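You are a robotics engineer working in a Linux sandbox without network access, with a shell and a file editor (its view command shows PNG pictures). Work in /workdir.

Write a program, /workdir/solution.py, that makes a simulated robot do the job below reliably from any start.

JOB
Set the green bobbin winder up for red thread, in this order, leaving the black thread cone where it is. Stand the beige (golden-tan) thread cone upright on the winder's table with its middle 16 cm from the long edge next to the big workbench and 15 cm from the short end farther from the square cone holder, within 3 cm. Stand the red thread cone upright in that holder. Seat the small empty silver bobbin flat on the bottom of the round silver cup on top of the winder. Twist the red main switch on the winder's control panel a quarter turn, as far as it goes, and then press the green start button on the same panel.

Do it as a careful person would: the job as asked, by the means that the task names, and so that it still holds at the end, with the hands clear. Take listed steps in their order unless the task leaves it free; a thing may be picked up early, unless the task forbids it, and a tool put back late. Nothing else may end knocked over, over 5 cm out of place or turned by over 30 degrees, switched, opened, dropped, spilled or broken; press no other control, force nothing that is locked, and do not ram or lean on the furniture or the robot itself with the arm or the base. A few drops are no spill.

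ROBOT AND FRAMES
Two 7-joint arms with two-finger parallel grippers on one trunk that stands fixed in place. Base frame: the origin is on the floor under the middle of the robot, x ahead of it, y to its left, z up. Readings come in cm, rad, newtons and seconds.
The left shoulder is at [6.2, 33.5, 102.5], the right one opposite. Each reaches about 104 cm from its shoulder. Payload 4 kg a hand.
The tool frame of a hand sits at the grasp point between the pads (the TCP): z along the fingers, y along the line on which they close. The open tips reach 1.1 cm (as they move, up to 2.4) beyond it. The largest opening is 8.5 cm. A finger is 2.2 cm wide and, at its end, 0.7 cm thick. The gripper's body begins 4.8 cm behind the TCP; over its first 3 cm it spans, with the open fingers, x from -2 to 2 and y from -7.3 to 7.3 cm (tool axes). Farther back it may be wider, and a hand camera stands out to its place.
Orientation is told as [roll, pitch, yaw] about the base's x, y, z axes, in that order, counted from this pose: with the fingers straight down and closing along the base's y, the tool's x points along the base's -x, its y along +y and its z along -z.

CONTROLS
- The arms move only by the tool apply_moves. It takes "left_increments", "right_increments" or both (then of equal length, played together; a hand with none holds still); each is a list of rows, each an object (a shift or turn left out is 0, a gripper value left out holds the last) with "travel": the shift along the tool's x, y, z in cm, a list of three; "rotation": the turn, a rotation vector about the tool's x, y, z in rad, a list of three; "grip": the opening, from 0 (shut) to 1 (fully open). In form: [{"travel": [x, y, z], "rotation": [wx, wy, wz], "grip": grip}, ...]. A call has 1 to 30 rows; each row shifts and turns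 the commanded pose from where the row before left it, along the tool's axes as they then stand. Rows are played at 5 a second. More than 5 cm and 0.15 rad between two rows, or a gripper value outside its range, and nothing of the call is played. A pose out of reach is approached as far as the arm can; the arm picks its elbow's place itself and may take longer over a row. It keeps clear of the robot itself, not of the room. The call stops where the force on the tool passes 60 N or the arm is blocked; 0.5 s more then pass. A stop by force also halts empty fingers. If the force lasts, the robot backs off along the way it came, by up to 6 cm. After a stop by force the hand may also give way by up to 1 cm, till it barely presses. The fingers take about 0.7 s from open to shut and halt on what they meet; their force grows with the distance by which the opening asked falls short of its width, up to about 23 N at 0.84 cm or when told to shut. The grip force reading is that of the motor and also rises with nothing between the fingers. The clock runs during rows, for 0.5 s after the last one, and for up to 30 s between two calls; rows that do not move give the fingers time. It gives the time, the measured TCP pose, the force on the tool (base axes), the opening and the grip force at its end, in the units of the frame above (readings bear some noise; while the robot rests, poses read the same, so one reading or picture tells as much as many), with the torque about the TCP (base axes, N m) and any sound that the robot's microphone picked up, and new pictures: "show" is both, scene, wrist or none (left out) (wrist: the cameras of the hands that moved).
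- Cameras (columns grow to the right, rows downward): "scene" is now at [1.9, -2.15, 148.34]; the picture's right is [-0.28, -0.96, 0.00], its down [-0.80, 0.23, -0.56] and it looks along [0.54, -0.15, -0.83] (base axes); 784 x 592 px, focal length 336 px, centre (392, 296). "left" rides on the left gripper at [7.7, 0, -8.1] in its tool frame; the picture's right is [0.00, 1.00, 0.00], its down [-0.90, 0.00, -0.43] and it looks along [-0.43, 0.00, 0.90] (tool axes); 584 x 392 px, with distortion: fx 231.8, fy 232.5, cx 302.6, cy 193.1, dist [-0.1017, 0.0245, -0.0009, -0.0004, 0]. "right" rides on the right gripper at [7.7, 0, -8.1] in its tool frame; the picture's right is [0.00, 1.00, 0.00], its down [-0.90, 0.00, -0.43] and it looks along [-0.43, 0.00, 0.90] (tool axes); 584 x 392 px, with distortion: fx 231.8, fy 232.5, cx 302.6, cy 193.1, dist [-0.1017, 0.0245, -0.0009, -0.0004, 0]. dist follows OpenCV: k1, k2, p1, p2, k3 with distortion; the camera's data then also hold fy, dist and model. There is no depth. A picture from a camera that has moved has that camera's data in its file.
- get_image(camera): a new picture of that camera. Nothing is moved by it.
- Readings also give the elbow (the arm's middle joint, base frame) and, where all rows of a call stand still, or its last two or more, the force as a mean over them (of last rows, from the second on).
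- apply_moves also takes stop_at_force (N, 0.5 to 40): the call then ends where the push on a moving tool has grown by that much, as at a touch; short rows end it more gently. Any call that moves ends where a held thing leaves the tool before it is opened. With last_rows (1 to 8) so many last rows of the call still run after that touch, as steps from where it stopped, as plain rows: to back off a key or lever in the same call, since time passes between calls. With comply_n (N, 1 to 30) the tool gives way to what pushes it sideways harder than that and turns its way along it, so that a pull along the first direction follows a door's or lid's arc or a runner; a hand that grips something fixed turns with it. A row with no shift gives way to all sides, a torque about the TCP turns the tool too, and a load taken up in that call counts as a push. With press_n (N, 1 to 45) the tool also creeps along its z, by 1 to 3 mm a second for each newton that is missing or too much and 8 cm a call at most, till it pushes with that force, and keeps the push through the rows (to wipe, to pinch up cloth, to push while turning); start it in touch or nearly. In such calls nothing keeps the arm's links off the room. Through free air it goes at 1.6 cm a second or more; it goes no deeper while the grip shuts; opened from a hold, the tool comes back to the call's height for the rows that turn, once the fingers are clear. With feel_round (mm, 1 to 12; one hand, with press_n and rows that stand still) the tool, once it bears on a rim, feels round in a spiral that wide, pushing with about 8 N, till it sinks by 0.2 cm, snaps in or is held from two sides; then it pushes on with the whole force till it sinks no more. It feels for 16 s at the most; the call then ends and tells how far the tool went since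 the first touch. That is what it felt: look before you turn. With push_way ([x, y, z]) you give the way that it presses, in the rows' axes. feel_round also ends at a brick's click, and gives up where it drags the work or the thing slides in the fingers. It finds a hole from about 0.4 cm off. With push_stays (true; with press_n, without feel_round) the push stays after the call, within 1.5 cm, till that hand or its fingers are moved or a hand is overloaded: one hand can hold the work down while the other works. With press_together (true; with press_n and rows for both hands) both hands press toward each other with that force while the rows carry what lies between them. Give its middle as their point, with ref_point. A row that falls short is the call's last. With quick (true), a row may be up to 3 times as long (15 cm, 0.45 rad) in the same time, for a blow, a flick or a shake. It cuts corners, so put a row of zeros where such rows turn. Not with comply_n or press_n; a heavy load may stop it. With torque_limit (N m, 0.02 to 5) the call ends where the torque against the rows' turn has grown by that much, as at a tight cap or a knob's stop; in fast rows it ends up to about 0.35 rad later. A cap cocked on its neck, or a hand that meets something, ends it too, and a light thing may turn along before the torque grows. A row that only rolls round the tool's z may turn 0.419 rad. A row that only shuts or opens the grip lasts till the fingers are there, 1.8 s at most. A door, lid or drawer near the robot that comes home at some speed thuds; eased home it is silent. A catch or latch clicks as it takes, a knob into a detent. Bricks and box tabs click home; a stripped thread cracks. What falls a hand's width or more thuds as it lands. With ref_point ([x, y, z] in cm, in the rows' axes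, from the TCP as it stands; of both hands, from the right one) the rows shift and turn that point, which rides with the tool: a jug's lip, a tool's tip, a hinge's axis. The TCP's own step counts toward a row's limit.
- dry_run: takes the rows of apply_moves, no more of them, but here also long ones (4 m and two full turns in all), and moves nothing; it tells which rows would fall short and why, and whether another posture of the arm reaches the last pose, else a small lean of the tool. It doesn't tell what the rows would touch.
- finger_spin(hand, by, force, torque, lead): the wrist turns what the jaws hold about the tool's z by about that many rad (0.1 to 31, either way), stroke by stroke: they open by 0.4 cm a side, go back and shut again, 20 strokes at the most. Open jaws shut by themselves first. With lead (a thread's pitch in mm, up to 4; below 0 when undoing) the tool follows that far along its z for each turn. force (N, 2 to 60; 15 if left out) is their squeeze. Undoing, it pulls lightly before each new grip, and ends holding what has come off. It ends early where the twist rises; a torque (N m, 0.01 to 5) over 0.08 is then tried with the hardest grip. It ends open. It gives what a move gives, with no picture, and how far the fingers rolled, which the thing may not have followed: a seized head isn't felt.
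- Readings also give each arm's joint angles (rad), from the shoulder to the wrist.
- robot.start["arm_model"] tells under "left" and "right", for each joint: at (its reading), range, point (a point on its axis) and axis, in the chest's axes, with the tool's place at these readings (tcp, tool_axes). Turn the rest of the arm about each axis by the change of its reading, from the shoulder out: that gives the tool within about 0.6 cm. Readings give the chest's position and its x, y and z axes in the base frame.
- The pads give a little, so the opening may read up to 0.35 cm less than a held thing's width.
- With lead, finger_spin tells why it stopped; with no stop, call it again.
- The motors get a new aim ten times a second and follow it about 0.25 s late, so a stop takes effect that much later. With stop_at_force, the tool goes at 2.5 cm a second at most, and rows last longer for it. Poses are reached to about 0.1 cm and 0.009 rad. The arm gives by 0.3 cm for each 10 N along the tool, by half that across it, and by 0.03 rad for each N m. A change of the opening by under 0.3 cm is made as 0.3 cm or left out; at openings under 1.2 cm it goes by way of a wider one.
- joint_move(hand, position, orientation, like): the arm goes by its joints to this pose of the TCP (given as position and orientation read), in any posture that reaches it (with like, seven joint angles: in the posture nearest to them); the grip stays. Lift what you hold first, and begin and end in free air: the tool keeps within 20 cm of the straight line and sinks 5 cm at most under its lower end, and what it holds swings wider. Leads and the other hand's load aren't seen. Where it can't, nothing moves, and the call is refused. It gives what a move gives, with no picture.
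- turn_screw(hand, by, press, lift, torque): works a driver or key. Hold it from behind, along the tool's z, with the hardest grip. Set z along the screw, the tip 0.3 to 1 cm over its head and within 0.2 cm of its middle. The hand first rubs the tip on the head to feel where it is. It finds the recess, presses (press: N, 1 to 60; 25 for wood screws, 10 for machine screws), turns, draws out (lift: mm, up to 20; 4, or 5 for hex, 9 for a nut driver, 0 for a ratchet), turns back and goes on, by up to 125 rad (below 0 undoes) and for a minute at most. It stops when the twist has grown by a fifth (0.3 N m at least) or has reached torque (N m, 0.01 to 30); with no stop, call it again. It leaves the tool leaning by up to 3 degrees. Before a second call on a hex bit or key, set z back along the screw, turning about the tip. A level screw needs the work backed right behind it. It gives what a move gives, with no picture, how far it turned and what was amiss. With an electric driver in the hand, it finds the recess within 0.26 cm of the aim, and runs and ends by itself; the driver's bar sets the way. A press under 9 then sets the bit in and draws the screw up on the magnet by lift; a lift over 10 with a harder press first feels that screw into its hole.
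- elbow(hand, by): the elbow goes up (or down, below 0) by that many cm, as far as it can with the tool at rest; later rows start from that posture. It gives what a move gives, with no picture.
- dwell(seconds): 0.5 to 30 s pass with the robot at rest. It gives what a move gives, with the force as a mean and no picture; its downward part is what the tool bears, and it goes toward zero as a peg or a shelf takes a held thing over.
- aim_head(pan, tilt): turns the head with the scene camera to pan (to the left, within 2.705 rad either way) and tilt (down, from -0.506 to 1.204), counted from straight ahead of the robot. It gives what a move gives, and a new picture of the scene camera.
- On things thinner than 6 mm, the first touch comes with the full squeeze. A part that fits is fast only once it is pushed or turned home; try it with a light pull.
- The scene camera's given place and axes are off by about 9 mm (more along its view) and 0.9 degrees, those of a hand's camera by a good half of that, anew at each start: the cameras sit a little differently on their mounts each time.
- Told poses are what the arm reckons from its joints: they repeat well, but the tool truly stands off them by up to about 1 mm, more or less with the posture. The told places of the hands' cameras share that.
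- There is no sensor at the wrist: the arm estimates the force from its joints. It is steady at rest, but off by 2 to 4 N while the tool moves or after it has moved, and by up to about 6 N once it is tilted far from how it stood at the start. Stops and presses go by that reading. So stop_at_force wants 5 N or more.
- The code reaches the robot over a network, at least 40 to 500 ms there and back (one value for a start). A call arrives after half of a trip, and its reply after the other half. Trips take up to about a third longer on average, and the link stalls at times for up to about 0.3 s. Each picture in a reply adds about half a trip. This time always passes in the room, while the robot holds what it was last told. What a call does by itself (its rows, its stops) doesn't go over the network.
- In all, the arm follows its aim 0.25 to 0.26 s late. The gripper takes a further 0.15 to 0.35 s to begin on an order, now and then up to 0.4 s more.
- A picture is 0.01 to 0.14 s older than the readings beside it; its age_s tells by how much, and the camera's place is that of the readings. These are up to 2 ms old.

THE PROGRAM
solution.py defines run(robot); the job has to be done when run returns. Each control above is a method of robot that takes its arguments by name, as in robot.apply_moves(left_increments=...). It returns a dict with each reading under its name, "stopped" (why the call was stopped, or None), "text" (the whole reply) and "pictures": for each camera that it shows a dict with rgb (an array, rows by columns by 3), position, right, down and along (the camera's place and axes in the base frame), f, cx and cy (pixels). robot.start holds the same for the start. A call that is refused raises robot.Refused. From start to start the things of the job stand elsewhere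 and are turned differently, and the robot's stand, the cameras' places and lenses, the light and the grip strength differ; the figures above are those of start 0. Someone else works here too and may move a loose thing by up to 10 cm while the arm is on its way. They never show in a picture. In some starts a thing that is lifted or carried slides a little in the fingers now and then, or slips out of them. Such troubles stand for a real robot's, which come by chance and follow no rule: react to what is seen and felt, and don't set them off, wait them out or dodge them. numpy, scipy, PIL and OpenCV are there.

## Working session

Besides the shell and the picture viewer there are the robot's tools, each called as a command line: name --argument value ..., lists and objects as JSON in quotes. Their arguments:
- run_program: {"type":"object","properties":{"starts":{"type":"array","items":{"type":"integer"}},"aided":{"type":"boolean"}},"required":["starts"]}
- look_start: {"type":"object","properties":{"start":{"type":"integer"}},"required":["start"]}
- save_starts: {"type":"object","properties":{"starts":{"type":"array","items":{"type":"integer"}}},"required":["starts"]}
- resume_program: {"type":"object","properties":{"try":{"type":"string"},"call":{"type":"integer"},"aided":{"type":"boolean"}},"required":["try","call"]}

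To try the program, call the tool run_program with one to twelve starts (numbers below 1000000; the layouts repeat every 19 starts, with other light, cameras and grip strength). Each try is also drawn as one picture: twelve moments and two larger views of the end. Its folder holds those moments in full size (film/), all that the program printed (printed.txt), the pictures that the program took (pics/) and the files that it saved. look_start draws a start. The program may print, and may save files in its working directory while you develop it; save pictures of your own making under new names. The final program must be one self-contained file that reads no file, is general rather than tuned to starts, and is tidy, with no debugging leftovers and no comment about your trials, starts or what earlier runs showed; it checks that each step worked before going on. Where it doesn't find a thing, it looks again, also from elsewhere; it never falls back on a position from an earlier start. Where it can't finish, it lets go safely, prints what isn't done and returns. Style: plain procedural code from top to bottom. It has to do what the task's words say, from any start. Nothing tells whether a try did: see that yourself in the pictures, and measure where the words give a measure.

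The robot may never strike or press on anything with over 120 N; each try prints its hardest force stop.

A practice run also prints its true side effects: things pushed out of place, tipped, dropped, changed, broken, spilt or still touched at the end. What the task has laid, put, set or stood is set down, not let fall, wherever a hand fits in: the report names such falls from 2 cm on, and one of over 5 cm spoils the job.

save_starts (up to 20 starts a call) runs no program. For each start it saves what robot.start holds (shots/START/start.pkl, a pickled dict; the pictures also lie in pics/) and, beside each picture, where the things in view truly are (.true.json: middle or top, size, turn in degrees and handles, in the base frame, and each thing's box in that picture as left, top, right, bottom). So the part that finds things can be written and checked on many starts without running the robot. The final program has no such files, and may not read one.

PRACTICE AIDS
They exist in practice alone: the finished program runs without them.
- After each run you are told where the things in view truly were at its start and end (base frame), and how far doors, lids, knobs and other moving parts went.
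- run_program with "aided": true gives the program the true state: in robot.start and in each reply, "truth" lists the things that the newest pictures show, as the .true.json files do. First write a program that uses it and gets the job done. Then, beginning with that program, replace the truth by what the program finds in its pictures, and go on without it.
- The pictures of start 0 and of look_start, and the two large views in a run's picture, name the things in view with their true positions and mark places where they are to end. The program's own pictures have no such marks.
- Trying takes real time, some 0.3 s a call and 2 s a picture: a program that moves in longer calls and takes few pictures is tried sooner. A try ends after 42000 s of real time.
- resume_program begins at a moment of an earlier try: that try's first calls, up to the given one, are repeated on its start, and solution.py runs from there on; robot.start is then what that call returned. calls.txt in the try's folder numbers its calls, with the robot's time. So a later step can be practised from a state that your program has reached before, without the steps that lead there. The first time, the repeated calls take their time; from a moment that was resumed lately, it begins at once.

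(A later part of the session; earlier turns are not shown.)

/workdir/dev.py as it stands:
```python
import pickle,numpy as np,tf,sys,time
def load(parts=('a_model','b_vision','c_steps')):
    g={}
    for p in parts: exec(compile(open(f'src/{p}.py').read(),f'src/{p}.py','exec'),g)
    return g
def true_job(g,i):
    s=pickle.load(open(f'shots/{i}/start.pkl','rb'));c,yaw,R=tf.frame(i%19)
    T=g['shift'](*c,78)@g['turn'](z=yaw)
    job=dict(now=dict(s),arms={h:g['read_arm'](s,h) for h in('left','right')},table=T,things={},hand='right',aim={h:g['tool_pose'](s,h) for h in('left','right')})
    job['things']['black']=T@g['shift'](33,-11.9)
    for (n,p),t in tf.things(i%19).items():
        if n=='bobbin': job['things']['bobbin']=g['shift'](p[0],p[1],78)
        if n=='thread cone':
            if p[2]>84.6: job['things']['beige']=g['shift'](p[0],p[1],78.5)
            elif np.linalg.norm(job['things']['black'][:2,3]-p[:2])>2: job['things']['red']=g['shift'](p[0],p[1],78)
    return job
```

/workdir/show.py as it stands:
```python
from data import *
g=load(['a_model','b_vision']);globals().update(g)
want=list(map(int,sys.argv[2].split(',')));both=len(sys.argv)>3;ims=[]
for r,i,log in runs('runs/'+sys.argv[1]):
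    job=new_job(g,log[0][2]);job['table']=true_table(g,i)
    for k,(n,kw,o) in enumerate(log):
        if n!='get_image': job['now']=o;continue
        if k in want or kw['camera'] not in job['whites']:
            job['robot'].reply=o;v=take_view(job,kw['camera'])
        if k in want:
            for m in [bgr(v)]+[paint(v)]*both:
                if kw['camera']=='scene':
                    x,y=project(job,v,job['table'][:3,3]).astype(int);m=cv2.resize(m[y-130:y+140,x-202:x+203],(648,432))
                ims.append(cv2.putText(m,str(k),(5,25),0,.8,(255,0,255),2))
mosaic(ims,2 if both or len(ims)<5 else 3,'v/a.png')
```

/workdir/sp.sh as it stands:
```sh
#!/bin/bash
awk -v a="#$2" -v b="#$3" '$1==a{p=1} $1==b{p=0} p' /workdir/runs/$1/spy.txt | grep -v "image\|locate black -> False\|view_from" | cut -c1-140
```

run_program --starts '[30,31,32,33,34,35,36,37,38]' --aided true

```text
start 30: the program ran to its end; ended at 297 s after 154 calls; force stops 0; side effects: none; picture: runs/013_start30/film.png
truly, at the start (base frame, cm): thread cone middle [38.5, -8.6, 84.9], turned 2.0 degrees; winder table top [68.7, -13.7, 78.0], turned -178.0 degrees; thread cone middle [87.9, -22.2, 84.4], turned -60.0 degrees; bobbin middle [62.7, -26.1, 78.7], turned 159.0 degrees; bobbin winder cup top [73.8, -16.5, 81.6], turned 2.0 degrees; bobbin winder main switch middle [52.3, -22.7, 87.4], turned to -0.0 degrees (shut 0.0, open 90.0); bobbin winder start button middle [61.7, -21.5, 87.5], slid to -0.0 (shut 0.0, open 0.4); bobbin winder drive wheel middle [70.7, -5.6, 86.5], turned to -0.0 degrees (shut 0.0, open 360.0); bagged pair middle [66.4, 41.6, 93.4], turned -19.0 degrees; bobbin winder turning cup middle [73.8, -16.5, 81.5], turned to 0.0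 degrees (shut 0.0, open 360.0)
truly, at the end (base frame, cm): thread cone middle [93.5, -7.1, 84.4], turned -58.0 degrees; winder table top [68.7, -13.7, 78.0], turned -178.0 degrees; thread cone middle [38.5, -8.6, 84.9], turned -121.0 degrees; bobbin middle [73.8, -16.6, 82.3], turned 152.0 degrees; bobbin winder cup top [73.8, -16.5, 81.6], turned -5.0 degrees; bobbin winder main switch middle [52.3, -22.7, 87.4], turned to 90.0 degrees (shut 0.0, open 90.0); bobbin winder start button middle [61.7, -21.5, 87.5], slid to -0.0 (shut 0.0, open 0.4); bobbin winder turning cup middle [73.8, -16.5, 81.5], turned to 3592.9 degrees (shut 0.0, open 360.0); bobbin winder drive wheel middle [70.7, -5.6, 86.5], turned to 7815.3 degrees (shut 0.0, open 360.0); lining scraps middle [46.7, 55.7, 92.5], turned 87.0 degrees; thread cone middle [102.1, -24.6, 84.4], turned 92.0 degrees
truly, parts that move: bobbin winder main switch turns from 0 (shut) to 90 (open) degrees: -0 at the start, -0 to 90 on the way, 90 at the end; bobbin winder start button slides from 0 (shut) to 4 (open) mm: -0 at the start, -0 to 3.8 on the way, -0 at the end; bobbin winder drive wheel turns from 0 (shut) to 360 (open) degrees: -0 at the start, -0 to 7815.3 on the way, 7815.3 at the end; bobbin winder turning cup turns from 0 (shut) to 360 (open) degrees: 0 at the start, 0 to 3592.9 on the way, 3592.9 at the end
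All done
cpu 102

start 31: the program ran to its end; ended at 325 s after 158 calls; force stops 0; side effects: none; picture: runs/013_start31/film.png
truly, at the start (base frame, cm): thread cone middle [39.4, 2.8, 84.9], turned 6.0 degrees; winder table top [69.8, -0.2, 78.0], turned -174.0 degrees; thread cone middle [89.4, -5.7, 84.4], turned 121.0 degrees; bobbin middle [64.3, -19.9, 78.7], turned -87.0 degrees; bobbin winder cup top [75.1, -2.7, 81.6], turned 6.0 degrees; bobbin winder main switch middle [54.0, -10.3, 87.4], turned to -0.0 degrees (shut 0.0, open 90.0); bobbin winder start button middle [63.3, -8.5, 87.5], slid to -0.0 (shut 0.0, open 0.4)
truly, at the end (base frame, cm): thread cone middle [94.1, 7.9, 84.4], turned -55.0 degrees; winder table top [69.8, -0.2, 78.0], turned -174.0 degrees; thread cone middle [39.4, 2.9, 84.9], turned 166.0 degrees; bobbin middle [74.9, -2.7, 82.3], turned 86.0 degrees; bobbin winder cup top [75.1, -2.7, 81.6], turned -163.0 degrees; bobbin winder main switch middle [54.0, -10.3, 87.4], turned to 90.0 degrees (shut 0.0, open 90.0); bobbin winder start button middle [63.3, -8.5, 87.5], slid to -0.0 (shut 0.0, open 0.4); bobbin winder turning cup middle [75.1, -2.7, 81.5], turned to 3431.5 degrees (shut 0.0, open 360.0); bobbin winder drive wheel middle [71.3, 8.0, 86.5], turned to 7455.7 degrees (shut 0.0, open 360.0); lining scraps middle [43.4, 67.6, 92.5], turned 90.0 degrees; thread cone middle [103.8, -9.0, 84.4], turned 96.0 degrees; bagged pair middle [57.7, 65.0, 104.5], turned 75.0 degrees
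truly, parts that move: bobbin winder main switch turns from 0 (shut) to 90 (open) degrees: -0 at the start, -0 to 90 on the way, 90 at the end; bobbin winder start button slides from 0 (shut) to 4 (open) mm: -0 at the start, -0 to 3.6 on the way, -0 at the end; bobbin winder drive wheel turns from 0 (shut) to 360 (open) degrees: -0 at the start, -0 to 7455.7 on the way, 7455.7 at the end; bobbin winder turning cup turns from 0 (shut) to 360 (open) degrees: 0 at the start, 0 to 3431.5 on the way, 3431.5 at the end
All done
cpu 106

start 32: the program ran to its end; ended at 265 s after 147 calls; force stops 0; side effects: none; picture: runs/013_start32/film.png
truly, at the start (base frame, cm): thread cone middle [36.2, -25.0, 84.9], turned -2.0 degrees; thread cone middle [82.5, -48.4, 84.4], turned 164.0 degrees; bobbin winder cone holder top [36.2, -25.0, 78.5], turned -2.0 degrees; bobbin middle [72.8, -42.3, 78.7], turned -149.0 degrees; bobbin winder cup top [70.9, -34.9, 81.6], turned -2.0 degrees; bobbin winder main switch middle [49.1, -39.8, 87.4], turned to -0.0 degrees (shut 0.0, open 90.0); bobbin winder start button middle [58.5, -39.1, 87.5], slid to -0.0 (shut 0.0, open 0.4); bobbin winder drive wheel middle [68.5, -23.8, 86.5], turned to -0.0 degrees (shut 0.0, open 360.0); bagged pair middle [67.0, 23.5, 93.4], turned -22.0 degrees
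truly, at the end (base frame, cm): thread cone middle [91.2, -26.8, 84.4], turned -47.0 degrees; thread cone middle [36.3, -25.0, 84.9], turned -152.0 degrees; bobbin middle [70.8, -35.0, 82.3], turned 46.0 degrees; bobbin winder cup top [70.9, -34.9, 81.6], turned -135.0 degrees; bobbin winder main switch middle [49.1, -39.8, 87.4], turned to 90.0 degrees (shut 0.0, open 90.0); bobbin winder start button middle [58.5, -39.1, 87.5], slid to -0.0 (shut 0.0, open 0.4); bobbin winder turning cup middle [70.9, -34.9, 81.5], turned to 3826.8 degrees (shut 0.0, open 360.0); bobbin winder drive wheel middle [68.5, -23.8, 86.5], turned to 8396.5 degrees (shut 0.0, open 360.0); thread cone middle [98.7, -44.6, 84.4], turned 88.0 degrees
truly, parts that move: bobbin winder main switch turns from 0 (shut) to 90 (open) degrees: -0 at the start, -0 to 90 on the way, 90 at the end; bobbin winder start button slides from 0 (shut) to 4 (open) mm: -0 at the start, -0 to 3.6 on the way, -0 at the end; bobbin winder drive wheel turns from 0 (shut) to 360 (open) degrees: -0 at the start, -0 to 8396.5 on the way, 8396.5 at the end; bobbin winder turning cup turns from 0 (shut) to 360 (open) degrees: 0 at the start, 0 to 3826.8 on the way, 3826.8 at the end
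All done
cpu 64

start 33: the program ran to its end; ended at 447 s after 223 calls; force stops 0; side effects: none; picture: runs/013_start33/film.png
truly, at the start (base frame, cm): thread cone middle [33.8, -26.8, 84.9], turned 5.0 degrees; thread cone middle [83.0, -46.5, 84.4], turned -83.0 degrees; bobbin winder cone holder top [33.8, -26.8, 78.5], turned 5.0 degrees; bobbin middle [77.8, -23.8, 78.7], turned 25.0 degrees; bobbin winder cup top [69.4, -32.8, 81.6], turned 5.0 degrees; bobbin winder main switch middle [48.2, -40.1, 87.4], turned to -0.0 degrees (shut 0.0, open 90.0); bobbin winder start button middle [57.5, -38.4, 87.5], slid to -0.0 (shut 0.0, open 0.4); bobbin winder drive wheel middle [65.7, -22.1, 86.5], turned to -0.0 degrees (shut 0.0, open 360.0); bagged pair middle [59.0, 24.8, 93.4], turned -16.0 degrees; bagged pair middle [52.9, 35.1, 104.5], turned 74.0 degrees; bobbin winder turning cup middle [69.4, -32.8, 81.5], turned to 0.0 degrees (shut 0.0, open 360.0)
truly, at the end (base frame, cm): thread cone middle [88.6, -22.1, 84.4], turned -55.0 degrees; thread cone middle [33.8, -26.7, 84.9], turned -41.0 degrees; bobbin winder cone holder top [33.8, -26.8, 78.5], turned 5.0 degrees; bobbin middle [69.4, -32.8, 82.3], turned -123.0 degrees; bobbin winder cup top [69.4, -32.8, 81.6], turned -144.0 degrees; bobbin winder main switch middle [48.2, -40.1, 87.4], turned to 90.0 degrees (shut 0.0, open 90.0); bobbin winder start button middle [57.5, -38.4, 87.5], slid to -0.0 (shut 0.0, open 0.4); bobbin winder turning cup middle [69.4, -32.8, 81.5], turned to 3451.3 degrees (shut 0.0, open 360.0); bobbin winder drive wheel middle [65.7, -22.1, 86.5], turned to 7506.6 degrees (shut 0.0, open 360.0); lining scraps middle [38.6, 38.0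, 92.5], turned 89.0 degrees; thread cone middle [98.0, -39.4, 84.4], turned 95.0 degrees
truly, parts that move: bobbin winder main switch turns from 0 (shut) to 90 (open) degrees: -0 at the start, -0 to 90 on the way, 90 at the end; bobbin winder start button slides from 0 (shut) to 4 (open) mm: -0 at the start, -0 to 3.3 on the way, -0 at the end; bobbin winder drive wheel turns from 0 (shut) to 360 (open) degrees: -0 at the start, -0 to 7506.6 on the way, 7506.6 at the end; bobbin winder turning cup turns from 0 (shut) to 360 (open) degrees: 0 at the start, -0.7 to 3451.3 on the way, 3451.3 at the end; heel nailer ram slides from 0 (shut) to 170 (open) mm: -0 at the start, -0 to -0 on the way, -0 at the end
#20 others_moved beige -> True
#20 move_thing beige -> False
#24 move_thing beige -> False
#38 stopped in row 9 (right hand): the held thing left the tool; the comma 
#38 carry beige -> None
#41 move_thing beige -> False
#45 move_thing beige -> False
#88 stopped in row 3 (right hand): the held thing left the tool; the comma 
#88 carry red -> None
#91 move_thing red -> False
#132 confirm bobbin -> False fit 0.06 seen 1.0
#132 move_thing bobbin -> False
#149 confirm bobbin -> False fit 0.12 seen 1.0
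#149 move_thing bobbin -> False
All done
cpu 141

start 34: the program ran to its end; ended at 308 s after 154 calls; force stops 0; side effects: none; picture: runs/013_start34/film.png
truly, at the start (base frame, cm): thread cone middle [39.6, -7.7, 84.9], turned 1.0 degrees; winder table top [69.8, -13.0, 78.0], turned -179.0 degrees; thread cone middle [80.1, -30.2, 84.4], turned 70.0 degrees; bobbin winder cone holder top [39.6, -7.7, 78.5], turned 1.0 degrees; bobbin middle [67.5, -27.9, 78.7], turned 134.0 degrees; bobbin winder cup top [74.9, -15.8, 81.6], turned 1.0 degrees; bobbin winder main switch middle [53.3, -21.9, 87.4], turned to -0.0 degrees (shut 0.0, open 90.0); bobbin winder start button middle [62.7, -20.7, 87.5], slid to -0.0 (shut 0.0, open 0.4); bobbin winder drive wheel middle [71.8, -4.9, 86.5], turned to -0.0 degrees (shut 0.0, open 360.0); bobbin winder turning cup middle [74.9, -15.8, 81.5], turned to 0.0 degrees (shut 0.0, open 360.0)
truly, at the end (base frame, cm): thread cone middle [95.0, -6.5, 84.4], turned -44.0 degrees; winder table top [69.8, -13.0, 78.0], turned -179.0 degrees; thread cone middle [39.7, -7.7, 84.9], turned 23.0 degrees; bobbin middle [74.8, -15.9, 82.3], turned 25.0 degrees; bobbin winder cup top [74.9, -15.8, 81.6], turned -143.0 degrees; bobbin winder main switch middle [53.3, -21.9, 87.4], turned to 90.0 degrees (shut 0.0, open 90.0); bobbin winder start button middle [62.7, -20.7, 87.5], slid to -0.0 (shut 0.0, open 0.4); bobbin winder turning cup middle [74.9, -15.8, 81.5], turned to 3815.3 degrees (shut 0.0, open 360.0); court shoe middle [52.0, 70.6, 94.1], turned 6.0 degrees; bobbin winder drive wheel middle [71.8, -4.9, 86.5], turned to 8386.9 degrees (shut 0.0, open 360.0); lining scraps middle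 [48.2, 56.6, 92.5], turned 86.0 degrees; bagged pair middle [62.4, 52.9, 104.5], turned 71.0 degrees; thread cone middle [103.1, -24.1, 84.4], turned 91.0 degrees
truly, parts that move: bobbin winder main switch turns from 0 (shut) to 90 (open) degrees: -0 at the start, -0 to 90 on the way, 90 at the end; bobbin winder start button slides from 0 (shut) to 4 (open) mm: -0 at the start, -0 to 3.7 on the way, -0 at the end; bobbin winder drive wheel turns from 0 (shut) to 360 (open) degrees: -0 at the start, -0 to 8386.9 on the way, 8386.9 at the end; bobbin winder turning cup turns from 0 (shut) to 360 (open) degrees: 0 at the start, -6.2 to 3815.3 on the way, 3815.3 at the end
All done
cpu 98

start 35: the program ran to its end; ended at 323 s after 176 calls; force stops 0; side effects: none; picture: runs/013_start35/film.png
truly, at the start (base frame, cm): thread cone middle [32.7, -1.9, 84.9], turned -3.0 degrees; winder table top [62.3, -9.6, 78.0], turned 177.0 degrees; thread cone middle [83.6, -21.9, 84.4], turned 158.0 degrees; bobbin winder cone holder top [32.7, -1.9, 78.5], turned -3.0 degrees; bobbin middle [56.1, -28.6, 78.7], turned 138.0 degrees; bobbin winder cup top [67.1, -12.9, 81.6], turned -3.0 degrees; bobbin winder main switch middle [45.1, -17.1, 87.4], turned to -0.0 degrees (shut 0.0, open 90.0); bobbin winder start button middle [54.6, -16.8, 87.5], slid to -0.0 (shut 0.0, open 0.4); bobbin winder drive wheel middle [65.0, -1.8, 86.5], turned to -0.0 degrees (shut 0.0, open 360.0); bobbin winder turning cup middle [67.1, -12.9, 81.5], turned to 0.0 degrees (shut 0.0, open 360.0)
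truly, at the end (base frame, cm): thread cone middle [87.5, -5.5, 84.4], turned 27.0 degrees; winder table top [62.3, -9.6, 78.0], turned 177.0 degrees; thread cone middle [32.4, -0.9, 84.9], turned -109.0 degrees; bobbin middle [67.1, -13.1, 82.3], turned -54.0 degrees; bobbin winder cup top [67.1, -12.9, 81.6], turned 164.0 degrees; bobbin winder main switch middle [45.1, -17.1, 87.4], turned to 90.0 degrees (shut 0.0, open 90.0); bobbin winder start button middle [54.6, -16.8, 87.5], slid to -0.0 (shut 0.0, open 0.4); bobbin winder turning cup middle [67.1, -12.9, 81.5], turned to 3047.3 degrees (shut 0.0, open 360.0); court shoe middle [51.6, 75.1, 94.1], turned 1.0 degrees; bobbin winder drive wheel middle [65.0, -1.8, 86.5], turned to 6627.9 degrees (shut 0.0, open 360.0); lining scraps middle [46.7, 61.5, 92.5], turned 81.0 degrees; bagged pair middle [60.4, 56.6, 104.5], turned 66.0 degrees; thread cone middle [94.5, -23.5, 84.4], turned 87.0 degrees
truly, parts that move: bobbin winder main switch turns from 0 (shut) to 90 (open) degrees: -0 at the start, -0 to 90 on the way, 90 at the end; bobbin winder start button slides from 0 (shut) to 4 (open) mm: -0 at the start, -0 to 3.5 on the way, -0 at the end; bobbin winder drive wheel turns from 0 (shut) to 360 (open) degrees: -0 at the start, -0 to 6627.9 on the way, 6627.9 at the end; bobbin winder turning cup turns from 0 (shut) to 360 (open) degrees: 0 at the start, 0 to 3047.3 on the way, 3047.3 at the end
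#63 stopped in row 8 (right hand): the held thing left the tool; the comma 
#63 carry red -> None
#67 confirm red -> False fit 0.18 seen 1.0
#67 move_thing red -> False
All done
cpu 89

start 36: the program ran to its end; ended at 251 s after 151 calls; force stops 0; side effects: none; picture: runs/013_start36/film.png
truly, at the start (base frame, cm): thread cone middle [41.0, -15.8, 84.9], turned 7.0 degrees; thread cone middle [95.0, -19.0, 84.4], turned 132.0 degrees; bobbin winder cone holder top [41.0, -15.8, 78.5], turned 7.0 degrees; bobbin middle [67.4, -31.8, 78.7], turned 4.0 degrees; bobbin winder cup top [76.8, -20.5, 81.6], turned 7.0 degrees; bobbin winder main switch middle [55.9, -28.5, 87.4], turned to -0.0 degrees (shut 0.0, open 90.0); bobbin winder start button middle [65.1, -26.5, 87.5], slid to -0.0 (shut 0.0, open 0.4); bobbin winder drive wheel middle [72.7, -9.9, 86.5], turned to -0.0 degrees (shut 0.0, open 360.0); bagged pair middle [64.3, 36.7, 93.4], turned -14.0 degrees; bobbin winder turning cup middle [76.8, -20.5, 81.5], turned to 0.0 degrees (shut 0.0, open 360.0)
truly, at the end (base frame, cm): thread cone middle [96.1, -8.0, 84.4], turned 52.0 degrees; thread cone middle [40.8, -15.6, 84.9], turned 179.0 degrees; bobbin middle [76.9, -20.4, 82.3], turned -81.0 degrees; bobbin winder cup top [76.8, -20.5, 81.6], turned -82.0 degrees; bobbin winder main switch middle [55.9, -28.5, 87.4], turned to 90.0 degrees (shut 0.0, open 90.0); bobbin winder start button middle [65.1, -26.5, 87.5], slid to -0.0 (shut 0.0, open 0.4); bobbin winder turning cup middle [76.8, -20.5, 81.5], turned to 3151.4 degrees (shut 0.0, open 360.0); bobbin winder drive wheel middle [72.7, -9.9, 86.5], turned to 6858.6 degrees (shut 0.0, open 360.0); court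 shoe middle [45.8, 63.4, 94.1], turned 12.0 degrees; lining scraps middle [43.4, 49.1, 92.5], turned 92.0 degrees; thread cone middle [105.7, -26.1, 84.4], turned 97.0 degrees
truly, parts that move: bobbin winder main switch turns from 0 (shut) to 90 (open) degrees: -0 at the start, -0 to 90 on the way, 90 at the end; bobbin winder start button slides from 0 (shut) to 4 (open) mm: -0 at the start, -0 to 4 on the way, -0 at the end; bobbin winder drive wheel turns from 0 (shut) to 360 (open) degrees: -0 at the start, -0 to 6858.6 on the way, 6858.6 at the end; bobbin winder turning cup turns from 0 (shut) to 360 (open) degrees: 0 at the start, -2.1 to 3151.4 on the way, 3151.4 at the end
All done
cpu 61

start 37: the program ran to its end; ended at 424 s after 187 calls; force stops 0; side effects: none; picture: runs/013_start37/film.png
truly, at the start (base frame, cm): thread cone middle [31.9, 3.6, 84.9], turned 2.0 degrees; winder table top [62.1, -1.2, 78.0], turned -178.0 degrees; thread cone middle [84.0, -7.7, 84.4], turned -167.0 degrees; bobbin middle [47.8, -14.3, 78.7], turned -26.0 degrees; bobbin winder cup top [67.2, -4.0, 81.6], turned 2.0 degrees; bobbin winder main switch middle [45.8, -10.3, 87.4], turned to -0.0 degrees (shut 0.0, open 90.0); bobbin winder start button middle [55.1, -9.0, 87.5], slid to -0.0 (shut 0.0, open 0.4); bobbin winder drive wheel middle [64.1, 6.9, 86.5], turned to -0.0 degrees (shut 0.0, open 360.0); bobbin winder turning cup middle [67.2, -4.0, 81.5], turned to 0.0 degrees (shut 0.0, open 360.0)
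truly, at the end (base frame, cm): thread cone middle [86.9, 5.8, 84.4], turned 33.0 degrees; winder table top [62.1, -1.2, 78.0], turned -178.0 degrees; thread cone middle [32.0, 3.6, 84.9], turned -169.0 degrees; bobbin winder cone holder top [31.9, 3.6, 78.5], turned 2.0 degrees; bobbin middle [67.1, -3.9, 82.3], turned -137.0 degrees; bobbin winder cup top [67.2, -4.0, 81.6], turned -108.0 degrees; bobbin winder main switch middle [45.8, -10.3, 87.4], turned to 90.0 degrees (shut 0.0, open 90.0); bobbin winder start button middle [55.1, -9.0, 87.5], slid to -0.0 (shut 0.0, open 0.4); lining scraps middle [39.5, 68.1, 92.5], turned 87.0 degrees; bobbin winder turning cup middle [67.2, -4.0, 81.5], turned to 3849.6 degrees (shut 0.0, open 360.0); court shoe middle [43.1, 82.1, 94.1], turned 7.0 degrees; bagged pair middle [53.7, 64.6, 104.5], turned 72.0 degrees; bobbin winder drive wheel middle [64.1, 6.9, 86.5], turned to 8563.0 degrees (shut 0.0, open 360.0); bagged pair middle [59.4, 54.1, 93.4], turned -18.0 degrees; thread cone middle [95.6, -11.8, 84.4], turned 92.0 degrees
truly, parts that move: bobbin winder main switch turns from 0 (shut) to 90 (open) degrees: -0 at the start, -0 to 90 on the way, 90 at the end; bobbin winder start button slides from 0 (shut) to 4 (open) mm: -0 at the start, -0 to 3.7 on the way, -0 at the end; bobbin winder drive wheel turns from 0 (shut) to 360 (open) degrees: -0 at the start, -0 to 8563 on the way, 8563 at the end; bobbin winder turning cup turns from 0 (shut) to 360 (open) degrees: 0 at the start, 0 to 3849.6 on the way, 3849.6 at the end
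#46 stopped in row 6 (right hand): the held thing left the tool; the comma 
#46 carry beige -> None
#49 move_thing beige -> False
#80 stopped in row 3 (right hand): the held thing left the tool; the comma 
#80 carry red -> None
#83 move_thing red -> False
All done
cpu 102

start 38: the program ran to its end; ended at 297 s after 151 calls; force stops 0; side effects: none; picture: runs/013_start38/film.png
truly, at the start (base frame, cm): thread cone middle [36.0, 1.3, 84.9], turned 6.0 degrees; winder table top [66.5, -1.3, 78.0], turned -174.0 degrees; thread cone middle [86.5, -9.1, 84.4], turned 67.0 degrees; bobbin middle [52.7, -20.3, 78.7], turned 79.0 degrees; bobbin winder cup top [71.8, -3.7, 81.6], turned 6.0 degrees; bobbin winder main switch middle [50.8, -11.6, 87.4], turned to -0.0 degrees (shut 0.0, open 90.0); bobbin winder start button middle [60.1, -9.6, 87.5], slid to -0.0 (shut 0.0, open 0.4); bobbin winder drive wheel middle [67.8, 6.9, 86.5], turned to -0.0 degrees (shut 0.0, open 360.0); bobbin winder turning cup middle [71.8, -3.7, 81.5], turned to 0.0 degrees (shut 0.0, open 360.0)
truly, at the end (base frame, cm): thread cone middle [90.9, 7.5, 84.4], turned -54.0 degrees; winder table top [66.5, -1.3, 78.0], turned -174.0 degrees; thread cone middle [36.2, 1.1, 84.9], turned 22.0 degrees; bobbin middle [71.8, -3.8, 82.3], turned 133.0 degrees; bobbin winder cup top [71.8, -3.7, 81.6], turned 31.0 degrees; bobbin winder main switch middle [50.9, -11.6, 87.4], turned to 90.0 degrees (shut 0.0, open 90.0); bobbin winder start button middle [60.1, -9.6, 87.5], slid to -0.0 (shut 0.0, open 0.4); bobbin winder turning cup middle [71.8, -3.7, 81.5], turned to 3264.7 degrees (shut 0.0, open 360.0); bobbin winder drive wheel middle [67.8, 6.9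, 86.5], turned to 7099.5 degrees (shut 0.0, open 360.0); lining scraps middle [38.9, 66.1, 92.5], turned 91.0 degrees; bagged pair middle [53.3, 63.7, 104.5], turned 76.0 degrees; thread cone middle [100.6, -9.5, 84.4], turned 96.0 degrees
truly, parts that move: bobbin winder main switch turns from 0 (shut) to 90 (open) degrees: -0 at the start, -0 to 90 on the way, 90 at the end; bobbin winder start button slides from 0 (shut) to 4 (open) mm: -0 at the start, -0 to 3.3 on the way, -0 at the end; bobbin winder drive wheel turns from 0 (shut) to 360 (open) degrees: -0 at the start, -0 to 7099.5 on the way, 7099.5 at the end; bobbin winder turning cup turns from 0 (shut) to 360 (open) degrees: 0 at the start, 0 to 3264.7 on the way, 3264.7 at the end
All done
cpu 96
```

```bash
cd /workdir; ./sp.sh 013_start33 1 60; echo ......; ./sp.sh 013_start33 120 175
```

```text
#2 joint l t3.5 [57.62, 10.36, 125.05] F[-3.5, -1.7, -0.5] w8.52 g0.1  
#3 joint l t5.3 [57.76, 31.78, 123.37] F[-3.2, 0.2, -0.8] w8.52 g0.1  
#4 joint l t7.2 [48.49, 51.21, 121.21] F[1.1, -0.2, -1.9] w8.52 g0.0  
#5 joint l t8.9 [32.26, 63.51, 117.45] F[0.4, -1.0, -1.7] w8.52 g0.0  
#6 joint l t10.7 [14.79, 65.71, 111.93] F[0.2, 1.0, -2.1] w8.52 g0.1  
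#7 joint r t13.9 [50.35, -88.24, 110.39] F[0.5, 0.2, -0.2] w8.52 g0.0  
#8 joint r t17.1 [65.43, -92.41, 114.06] F[0.4, 0.4, -0.7] w8.52 g0.1  
#9 joint r t20.3 [69.32, -73.51, 105.92] F[1.5, 0.8, 0.6] w8.52 g0.0  
#10 joint r t23.4 [46.15, -55.47, 99.34] F[0.6, 0.2, 1.4] w8.52 g0.0  
#12 joint r t26.8 [55.14, -54.5, 100.03] F[-1.2, -0.4, 1.1] w8.52 g0.0  
#14 joint r t30.4 [62.15, -40.76, 110.89] F[-1.1, 0.4, 0.9] w8.52 g0.0  
   locate beige -> True at [-29.7   4.9   6.9] up1 err 1.09
   locate red -> True at [ 17.5 -17.6   6.4] up1 err 0.27
   locate black -> True at [ 33.3 -11.6   6.4] up1 err 17.06
   locate bobbin -> True at [-17.1  14.    3.7] up1 err 32.59
#17 joint r t50.3 [50.04, -39.83, 97.32] F[1.0, -1.1, 1.7] w8.52 g0.1  
#18 joint r t53.0 [33.22, -33.12, 96.22] F[1.0, -2.2, 1.8] w8.52 g0.0  
   locate bobbin -> True at [-28.5  14.2   0.7] up1 err 43.43
   others_moved beige -> True
   move_thing beige -> False
#21 joint r t58.4 [33.25, -33.12, 96.21] F[0.9, -2.2, 1.8] w8.52 g0.1  
   confirm beige -> True fit 0.88 seen 1.0 at [-29.9   6.3   6.9] up1 err 0.29
   move_thing beige -> False
#25 joint r t63.2 [34.42, -31.84, 96.26] F[-1.6, -0.7, 1.4] w8.52 g0.1  
   confirm beige -> True fit 0.92 seen 1.0 at [-30.    6.3   6.9] up1 err 0.34
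#29 apply r1 t66.4 [34.32, -31.82, 96.24] F[-1.1, -0.4, 1.5] w8.52 g0.0  
#30 apply r3 t67.7 [34.08, -29.21, 91.59] F[-0.8, -0.9, 1.8] w8.52 g0.1  
   confirm beige -> True fit 0.92 seen 1.0 at [-30.    6.3   6.9] up1 err 0.30
#32 apply r15 t72.0 [33.83, -26.47, 86.45] F[-0.1, -1.0, 1.8] w8.52 g0.1  
#33 apply r2 t74.7 [33.87, -26.47, 86.49] F[0.0, -1.4, 2.1] w5.84 g25.6  
#34 apply r3 t76.0 [33.87, -26.5, 89.49] F[-1.5, -1.0, -0.9] w5.84 g25.4  
#35 apply r2 t77.5 [33.83, -26.45, 92.98] F[-0.8, -0.6, -1.9] w5.84 g26.0  
#38 apply r9 t81.6 [35.3, -43.38, 92.98] F[-1.2, -0.1, 1.2] w4.32 g1.6 stopped in row 9 (right hand): the held thing left the tool; the comm
   carry beige -> None
#39 apply r2 t83.9 [35.31, -43.41, 92.97] F[-1.2, 0.0, 1.2] w8.52 g0.1  
#40 apply r6 t85.8 [34.95, -48.69, 102.75] F[-1.3, 0.8, 0.5] w8.52 g0.1  
   confirm beige -> True fit 0.30 seen 1.0 at [-30.   -7.4   7. ] up1 err 1.98
   move_thing beige -> False
#42 joint r t89.8 [35.98, -46.56, 94.17] F[-1.7, -0.2, 3.0] w8.52 g0.1  
   locate bobbin -> False at [-28.4  14.2   0.7] up1 err 43.43
   confirm beige -> True fit 0.65 seen 1.0 at [-29.9  -5.8   6.7] up1 err 0.42
   move_thing beige -> False
#46 joint r t97.2 [35.96, -44.06, 95.73] F[-0.6, -0.5, 1.4] w8.52 g0.0  
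   locate bobbin -> False at [-28.3  14.2   0.7] up1 err 43.43
   confirm beige -> True fit 0.87 seen 1.0 at [-29.8  -5.6   6.7] up1 err 0.35
#50 apply r1 t102.2 [35.94, -43.93, 95.76] F[-0.5, -0.5, 1.1] w8.52 g0.1  
#51 apply r2 t103.3 [35.41, -41.43, 91.47] F[-1.2, -1.6, 2.5] w8.52 g0.1  
   confirm beige -> True fit 0.85 seen 1.0 at [-29.8  -5.7   6.7] up1 err 0.35
#53 apply r15 t107.9 [34.96, -38.57, 86.34] F[-1.2, 0.0, 1.8] w8.52 g0.0  
#54 apply r2 t110.2 [34.96, -38.57, 86.37] F[-0.8, 0.2, 1.7] w5.64 g26.2  
#55 apply r3 t111.5 [34.97, -38.58, 89.33] F[-0.7, -0.4, -1.5] w5.64 g26.5  
#56 apply r2 t113.1 [34.91, -38.67, 93.01] F[-0.5, -0.2, -1.1] w5.64 g25.8  
   locate bobbin -> False at [-28.3  14.2   0.7] up1 err 43.43
#59 apply r3 t118.4 [35.26, -43.89, 92.99] F[-1.5, -0.7, -0.5] w5.64 g25.7  
......
#120 apply r30 t243.2 [33.81, -26.66, 86.56] F[-0.5, -0.4, 1.9] w5.76 g26.1 stopped in row 29 (right hand): the force on the tool changed by
#121 apply r2 t244.9 [33.81, -26.66, 86.56] F[-0.4, -0.3, 2.0] w8.52 g0.0  
#122 apply r6 t246.8 [34.33, -32.45, 95.52] F[-2.0, 0.3, 0.5] w8.52 g0.0  
   confirm red -> True fit 0.82 seen 1.0 at [-29.9   6.2   6.9] up1 err 0.14
   move_thing red -> True
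   still_placed beige -> True
   still_placed red -> True
#124 apply r2 t251.2 [34.33, -32.4, 95.48] F[-2.1, 0.3, 0.4] w3.68 g0.0  
#125 joint r t254.1 [53.58, -22.22, 105.36] F[-1.2, -0.9, 0.0] w3.68 g0.0  
#126 joint r t256.6 [61.84, -10.86, 121.62] F[-0.7, -0.3, -0.2] w3.68 g0.0  
#127 joint r t260.1 [61.45, -13.42, 104.14] F[0.1, 0.0, 0.7] w3.68 g0.0  
#128 joint r t263.7 [34.67, -18.52, 91.61] F[0.4, -0.4, 0.9] w3.68 g0.1  
   confirm bobbin -> False fit 0.06 seen 1.0
   move_thing bobbin -> False
#133 apply r4 t270.9 [34.67, -18.56, 98.08] F[1.4, -0.1, -0.6] w3.68 g0.1  
#134 joint r t273.4 [43.86, -31.52, 98.82] F[-0.8, 0.0, 0.8] w3.68 g0.0  
#135 joint r t275.8 [45.77, -54.9, 99.35] F[-0.4, 0.9, 0.7] w3.68 g0.1  
#137 joint r t279.9 [55.34, -54.75, 100.01] F[-1.5, 0.3, 0.8] w3.68 g0.0  
#139 joint r t284.1 [62.15, -40.98, 110.86] F[2.3, -0.9, -0.1] w3.68 g0.0  
   locate bobbin -> True at [-17.1  13.9   3.7] up1 err 32.43
#142 joint r t296.2 [73.53, -25.2, 118.91] F[0.5, 0.0, 1.2] w3.68 g0.0  
#143 joint r t298.7 [76.29, -18.44, 117.4] F[0.7, -0.1, -0.2] w3.68 g0.0  
#144 joint r t301.3 [67.07, -14.92, 104.57] F[2.7, -0.3, 0.2] w3.68 g0.1  
#145 joint r t303.8 [43.57, -14.29, 94.17] F[1.3, -0.7, 0.1] w3.68 g0.0  
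   confirm bobbin -> False fit 0.12 seen 1.0
   move_thing bobbin -> False
#150 apply r2 t311.4 [43.59, -14.36, 98.1] F[0.1, -0.3, -1.9] w3.68 g0.2  
#151 joint r t314.7 [71.16, -17.0, 102.97] F[-0.1, 0.4, -0.3] w3.68 g0.1  
#152 joint r t317.6 [80.72, -27.26, 113.41] F[-0.2, 1.5, -0.5] w3.68 g0.1  
#153 joint r t320.6 [71.08, -41.6, 110.16] F[1.3, 1.6, 0.8] w3.68 g0.1  
#154 joint r t323.4 [45.8, -54.96, 99.38] F[-0.1, -0.3, 1.2] w3.68 g0.0  
#156 joint r t327.6 [55.28, -54.85, 100.0] F[-1.2, 0.3, 1.2] w3.68 g0.0  
#158 joint r t332.1 [62.16, -41.0, 110.89] F[-0.5, 0.2, -1.1] w3.68 g0.1  
   locate bobbin -> True at [14.3  5.7  0.7] up1 err 0.35
#161 joint r t344.2 [71.14, -36.74, 99.81] F[0.5, -0.6, 1.0] w3.68 g0.1  
#162 joint r t346.7 [75.86, -23.09, 91.58] F[0.9, -1.3, 1.7] w3.68 g0.0  
   confirm bobbin -> True fit 0.53 seen 1.0 at [14.2  5.5  0.7] up1 err 0.18
#166 apply r1 t352.5 [75.79, -23.34, 91.58] F[0.1, 0.3, 0.6] w3.68 g0.1  
#167 apply r4 t354.0 [77.16, -23.56, 83.81] F[0.8, -1.2, 0.0] w3.68 g0.0  
   confirm bobbin -> True fit 0.52 seen 1.0 at [14.1  5.3  0.7] up1 err 0.07
#169 apply r8 t358.2 [77.55, -23.77, 80.76] F[0.5, -0.1, 1.3] w3.68 g0.1  
#170 apply r2 t359.7 [77.55, -23.81, 80.79] F[0.5, -0.3, 1.7] w2.48 g25.8  
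#171 apply r3 t361.0 [77.53, -23.86, 83.72] F[0.3, -0.9, 0.5] w2.48 g25.7  
#172 apply r2 t362.6 [77.58, -23.89, 86.74] F[1.1, 0.2, -0.8] w2.48 g26.0  
```

```bash
cd /workdir && cat mv.py; OMP_NUM_THREADS=1 python3 mv.py '013*'
```

```text
# list true displacements of things far from the hand (aided logs)
from data import *
g=load(['a_model']);globals().update(g)
for r in sorted(glob.glob('runs/'+sys.argv[1])):
    try: log=pickle.load(open(r+'/log.pkl','rb'))
    except FileNotFoundError: continue
    Ti=np.linalg.inv(true_table(g,int(r.split('start')[1])));seen=[np.array([33,-11.9,6.4])];out=[];tcps=[]
    for k,(n,kw,o) in enumerate(log):
        if n!='get_image':
            now=o
            if o['right_finger_force']>5: tcps.append(carry_points(Ti,o['right_position']))
        for t in o.get('truth',[]):
            if t['name'] in('bobbin','thread cone'):
                c=carry_points(Ti,t['centre'])
                if min(np.linalg.norm(c-s) for s in seen)>0.6:
                    seen.append(c)
                    if k and min([np.linalg.norm((c-p)[:2]) for p in tcps[-2:]]+[99])>3: out.append(f"#{k} {t['name'][:3]} {c.round(1)} tilt{t.get('tilt')}")
    print(r[5:],out)
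013_start30 []
013_start31 []
013_start32 []
013_start33 ['#38 thr [-29.9  -5.6   6.4] tilt0']
013_start34 []
013_start35 ['#63 thr [ 12.3 -12.4   6.4] tilt0']
013_start36 []
013_start37 []
013_start38 []
```

```bash
cd /workdir && OMP_NUM_THREADS=1 python3 show.py 013_start33 11,13,15,19 && cat data.py cases.py w4.py
```

```text
from dev import *
import cv2,glob,re
def true_table(g,i):
    c,yaw,R=tf.frame(i%19); return g['shift'](*c,78)@g['turn'](z=yaw)
def runs(pat='runs/00[56]_start*'):
    for r in sorted(glob.glob(pat)):
        try: log=pickle.load(open(r+'/log.pkl','rb'))
        except FileNotFoundError: continue
        for n,k,o in log:
            for p in o.get('pictures',{}).values():
                if isinstance(p['rgb'],bytes): p['rgb']=cv2.imdecode(np.frombuffer(p['rgb'],np.uint8),1)
        yield r[5:],int(r.split('start')[1]),log
def mosaic(ims,cols,path):
    ims=list(ims); ims+=[np.zeros_like(ims[0])]*(-len(ims)%cols)
    cv2.imwrite(path,np.vstack([np.hstack(ims[i:i+cols]) for i in range(0,len(ims),cols)]))
class Fake:
    def get_image(s,camera): return s.reply
def new_job(g,start):
    return dict(robot=Fake(),now=start,things={},hand='right',arms={h:g['read_arm'](start,h) for h in('left','right')},whites={},sightings=[],mounts={c:np.eye(4) for c in('scene','left','right')})
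def views_of(g,job,log):
    for i,(n,k,o) in enumerate(log):
        if n=='get_image':
            job['robot'].reply=o; yield i,g['take_view'](job,k['camera']),o.get('truth',[])
        else: job['now']=o
def err(T,U):
    D=np.linalg.inv(T)@U; return np.round([D[0,3],D[1,3],np.degrees(np.arctan2(D[1,0],D[0,0]))],2)
def bgr(view): return np.ascontiguousarray(np.uint8(np.clip(view['rgb'][...,::-1]*210,0,255)))
def paint(v):
    C=dict(red=(0,0,255),beige=(0,128,255),yellow=(0,255,255),green=(0,255,0),olive=(0,110,70),black=(255,0,0),pale=(255,255,255))
    m=sum(v[c][...,None]*np.array(k) for c,k in C.items())
    return np.uint8(np.clip(m*(0.35+0.65*v['free'][...,None]),0,255))
def draw(g,job,v,im,name,pose,col=(255,0,255),z=1):
    p,n=g['outline'](job,v,name,pose)
    for x,y in g['project'](job,v,g['carry_points'](pose,p)): cv2.circle(im,(int(round((x+.5)*z-.5)),int(round((y+.5)*z-.5))),1,col,-1)
# python3 cases.py PATTERN  caches the table fit per image; cases() yields survey / close cases
from data import *
import os
g=load();globals().update(g)
def prep(pat):
    for r in sorted(glob.glob('runs/'+pat)):
        if os.path.exists(r+'/fit.pkl'): continue
        for _,i,log in runs(r):
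            job=new_job(g,log[0][2]);out={}
            for k,(n,kw,o) in enumerate(log):
                if n!='get_image': job['now']=o;continue
                job['robot'].reply=o
                if 'table' not in job: find_table(job)
                elif k<40 or kw['camera']!='scene' and job['now']['right_finger_force']<5 and k%2: look(job,kw['camera'])
                out[k]=(job['table'],job['mounts'])
            pickle.dump((out,job['whites']),open(r+'/fit.pkl','wb'))
def cases(pat):
    for r,i,log in runs('runs/'+pat):
        fit,whites=pickle.load(open(f'runs/{r}/fit.pkl','rb'));job=new_job(g,log[0][2]);job.update(whites=whites,missed={n:[] for n in SHAPES})
        rims=[p for _,p in pickle.load(open(f'runs/{r}/rims.pkl','rb'))] if os.path.exists(f'runs/{r}/rims.pkl') else []
        T=true_table(g,i)
        if r=='009_start22': rims=[T@shift(2.9,-8.3)@turn(z=-0.05)@ON_SIDE['bobbin']]
        txt=open(f'runs/{r}/spy.txt').read();sv=[int(x) for x in re.findall(r'view_from  -> True\n#(\d+) image',txt)]
        def view(k,log=log,job=job):
            job['now']=next(o for n,_,o in log[k::-1] if n!='get_image');job['robot'].reply=log[k][2];return take_view(job,log[k][1]['camera'])
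        def truth(ks):
            t=[t for k in ks for t in log[k][2].get('truth',[]) if t['name']=='bobbin']
            if not t: return None
            c=np.array(t[-1]['centre'])
            if not 45<t[-1]['tilt']<135: P=T.copy()
            else:
                P=[p for p in rims if np.linalg.norm(carry_points(p,(0,0,.7))-c)<.5]
                if not P or r=='010_start52' and ks[0]>189: return None
                P=P[0].copy()
            P[:3,3]+=c-carry_points(P,(0,0,.7));return P
        groups=[]
        for k in sv:
            if groups and all(n!='apply_moves' for n,_,_ in log[groups[-1][-1]:k]) and len(groups[-1])<7: groups[-1].append(k)
            else: groups.append([k])
        for ks in groups:
            if len(ks)>2:
                sc=next(k for k in range(ks[2],len(log)) if log[k][1].get('camera')=='scene');job['table'],job['mounts']=fit[sc];job['things']={};yield 'survey',r,ks,job,view,truth(ks),sc
        for k,(n,kw,o) in enumerate(log):
            if n=='get_image' and kw['camera']!='scene' and k not in sv and log[k-1][0]!='get_image' and log[k-1][2]['right_finger_force']<5 and log[k-1][2]['right_width']<5:
                P=truth([k])
                if P is not None and np.linalg.norm(carry_points(np.linalg.inv(tool_pose(log[k-1][2],'right')),P[:3,3])-[0,0,9])<7:
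                    job['table'],job['mounts']=fit[k];job['things']={};yield 'close',r,[k],job,view,P,None
if __name__=='__main__': prep(sys.argv[1])
# whole locate on the first three survey views: score of the winner, and of the best wrong candidate
from cases import *
src=open('src/b_vision.py').read().replace("    score, pose = max(found,","    job['found']=found\n    score, pose = max(found,");exec(src,g);globals().update(g)
mid=lambda P:carry_points(P,(0,0,.7))
for kind,r,ks,job,view,P,sc in cases(sys.argv[1]):
    if P is None: continue
    V=[view(k) for k in ks[:3]];o=f"{r.replace('_start','_')} {ks[0]} {'F' if upright(P) else 'R'}"
    if kind=='close':
        Q=P.copy();Q[2,3]=78+ground((np.linalg.inv(job['table'])@P)[:3,3])+(0 if upright(P) else 1.25)
        f,p,s=match_thing(job,V,'bobbin',shift(.15,.1)@Q,2.3);e=np.linalg.norm(mid(p)-mid(P))
        if upright(p)!=upright(P) or e>.4 or f<(.45 if upright(P) else .33): print('close',o,f'{f:.2f} up{upright(p)} err {e:.2f}')
        continue
    S=[view(sc)]
    for n in('beige','red','black'):
        locate(job,V+S*(n!='black'),n,.12);s=max(x[0] for x in job['found'])
        if s<.45: o+=f' {n} {s:.2f}'
    locate(job,V,'bobbin',0);F=sorted(job['found'],key=lambda x:-x[0]);t=[x for x in F if np.linalg.norm(mid(x[1])-mid(P))<1.2];w=[x for x in F if np.linalg.norm(mid(x[1])-mid(P))>=1.2][0]
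    u=(np.linalg.inv(job['table'])@w[1])[:2,3]
    print(o,f"{t[0][0]:.2f}{'' if upright(t[0][1])==upright(P) else '!!'}" if t else 'NONE',f"vs {w[0]:.2f}({u[0]:.0f},{u[1]:.0f})",flush=True)
```

View /workdir/v/a.png

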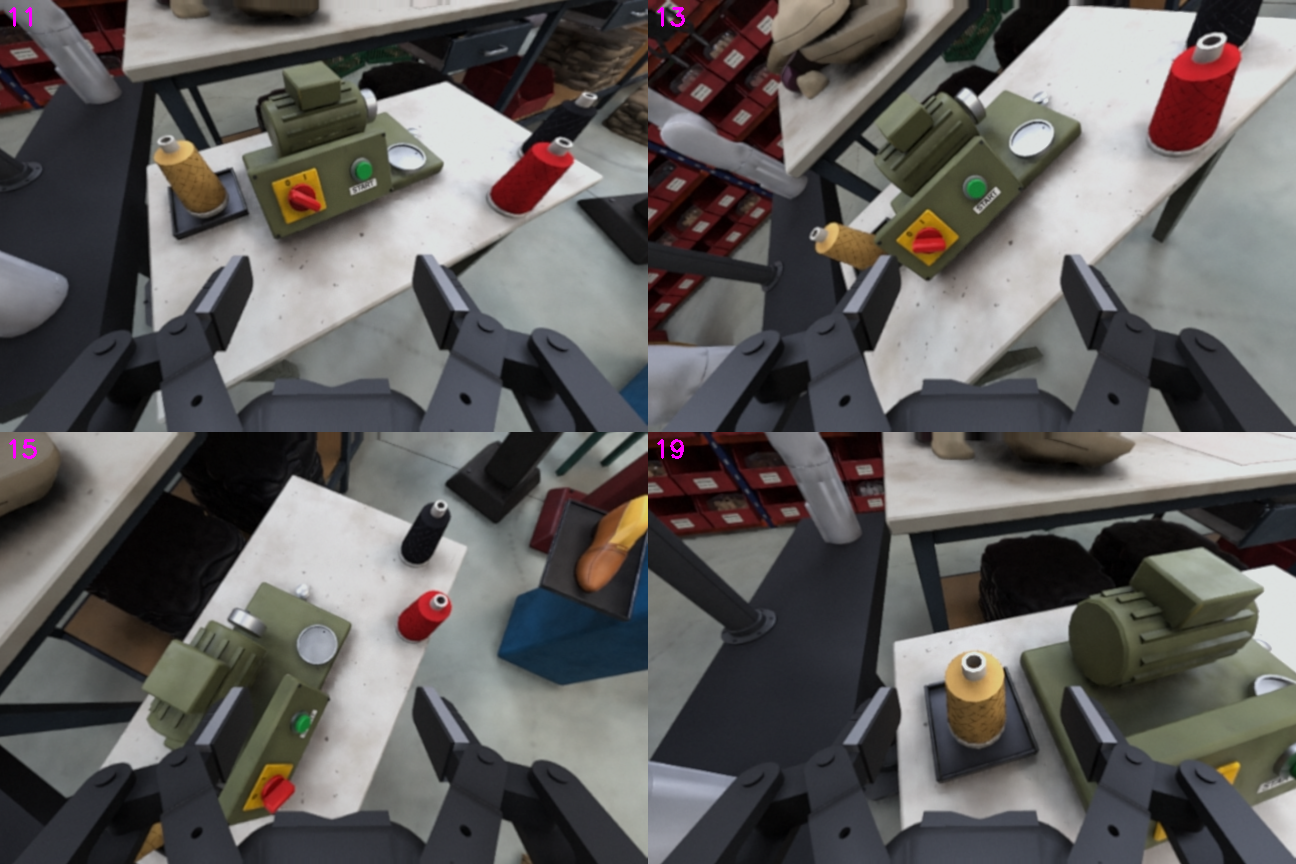

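```bash
cd /workdir && export OMP_NUM_THREADS=1 && (python3 cases.py '013_start3[0-3]' & python3 cases.py '013_start3[4-8]'; wait) && (python3 w4.py '013_start3[0-3]' > o1 2>&1 & python3 w4.py '013_start3[4-8]' > o2 2>&1; wait); cat o1 o2
```

```text
013_30 9 F 0.62 vs 0.24(-15,23)
013_31 9 F 0.65 vs 0.21(5,-5)
013_32 11 F 0.60 vs 0.22(-23,-6)
013_33 11 F NONE vs 0.38(-17,14)
013_33 136 F 0.31 vs 0.38(-17,14)
013_33 155 F 0.38 vs 0.39(-17,14)
013_34 8 F 0.62 vs 0.29(-23,-6)
013_35 7 F 0.72 vs 0.31(-16,13)
013_35 73 F 0.68 vs 0.26(5,-5)
013_36 10 F 0.68 vs 0.30(21,-1)
013_37 7 F 0.80 vs 0.31(-16,13)
013_38 8 F 0.66 vs 0.24(4,-5)
```

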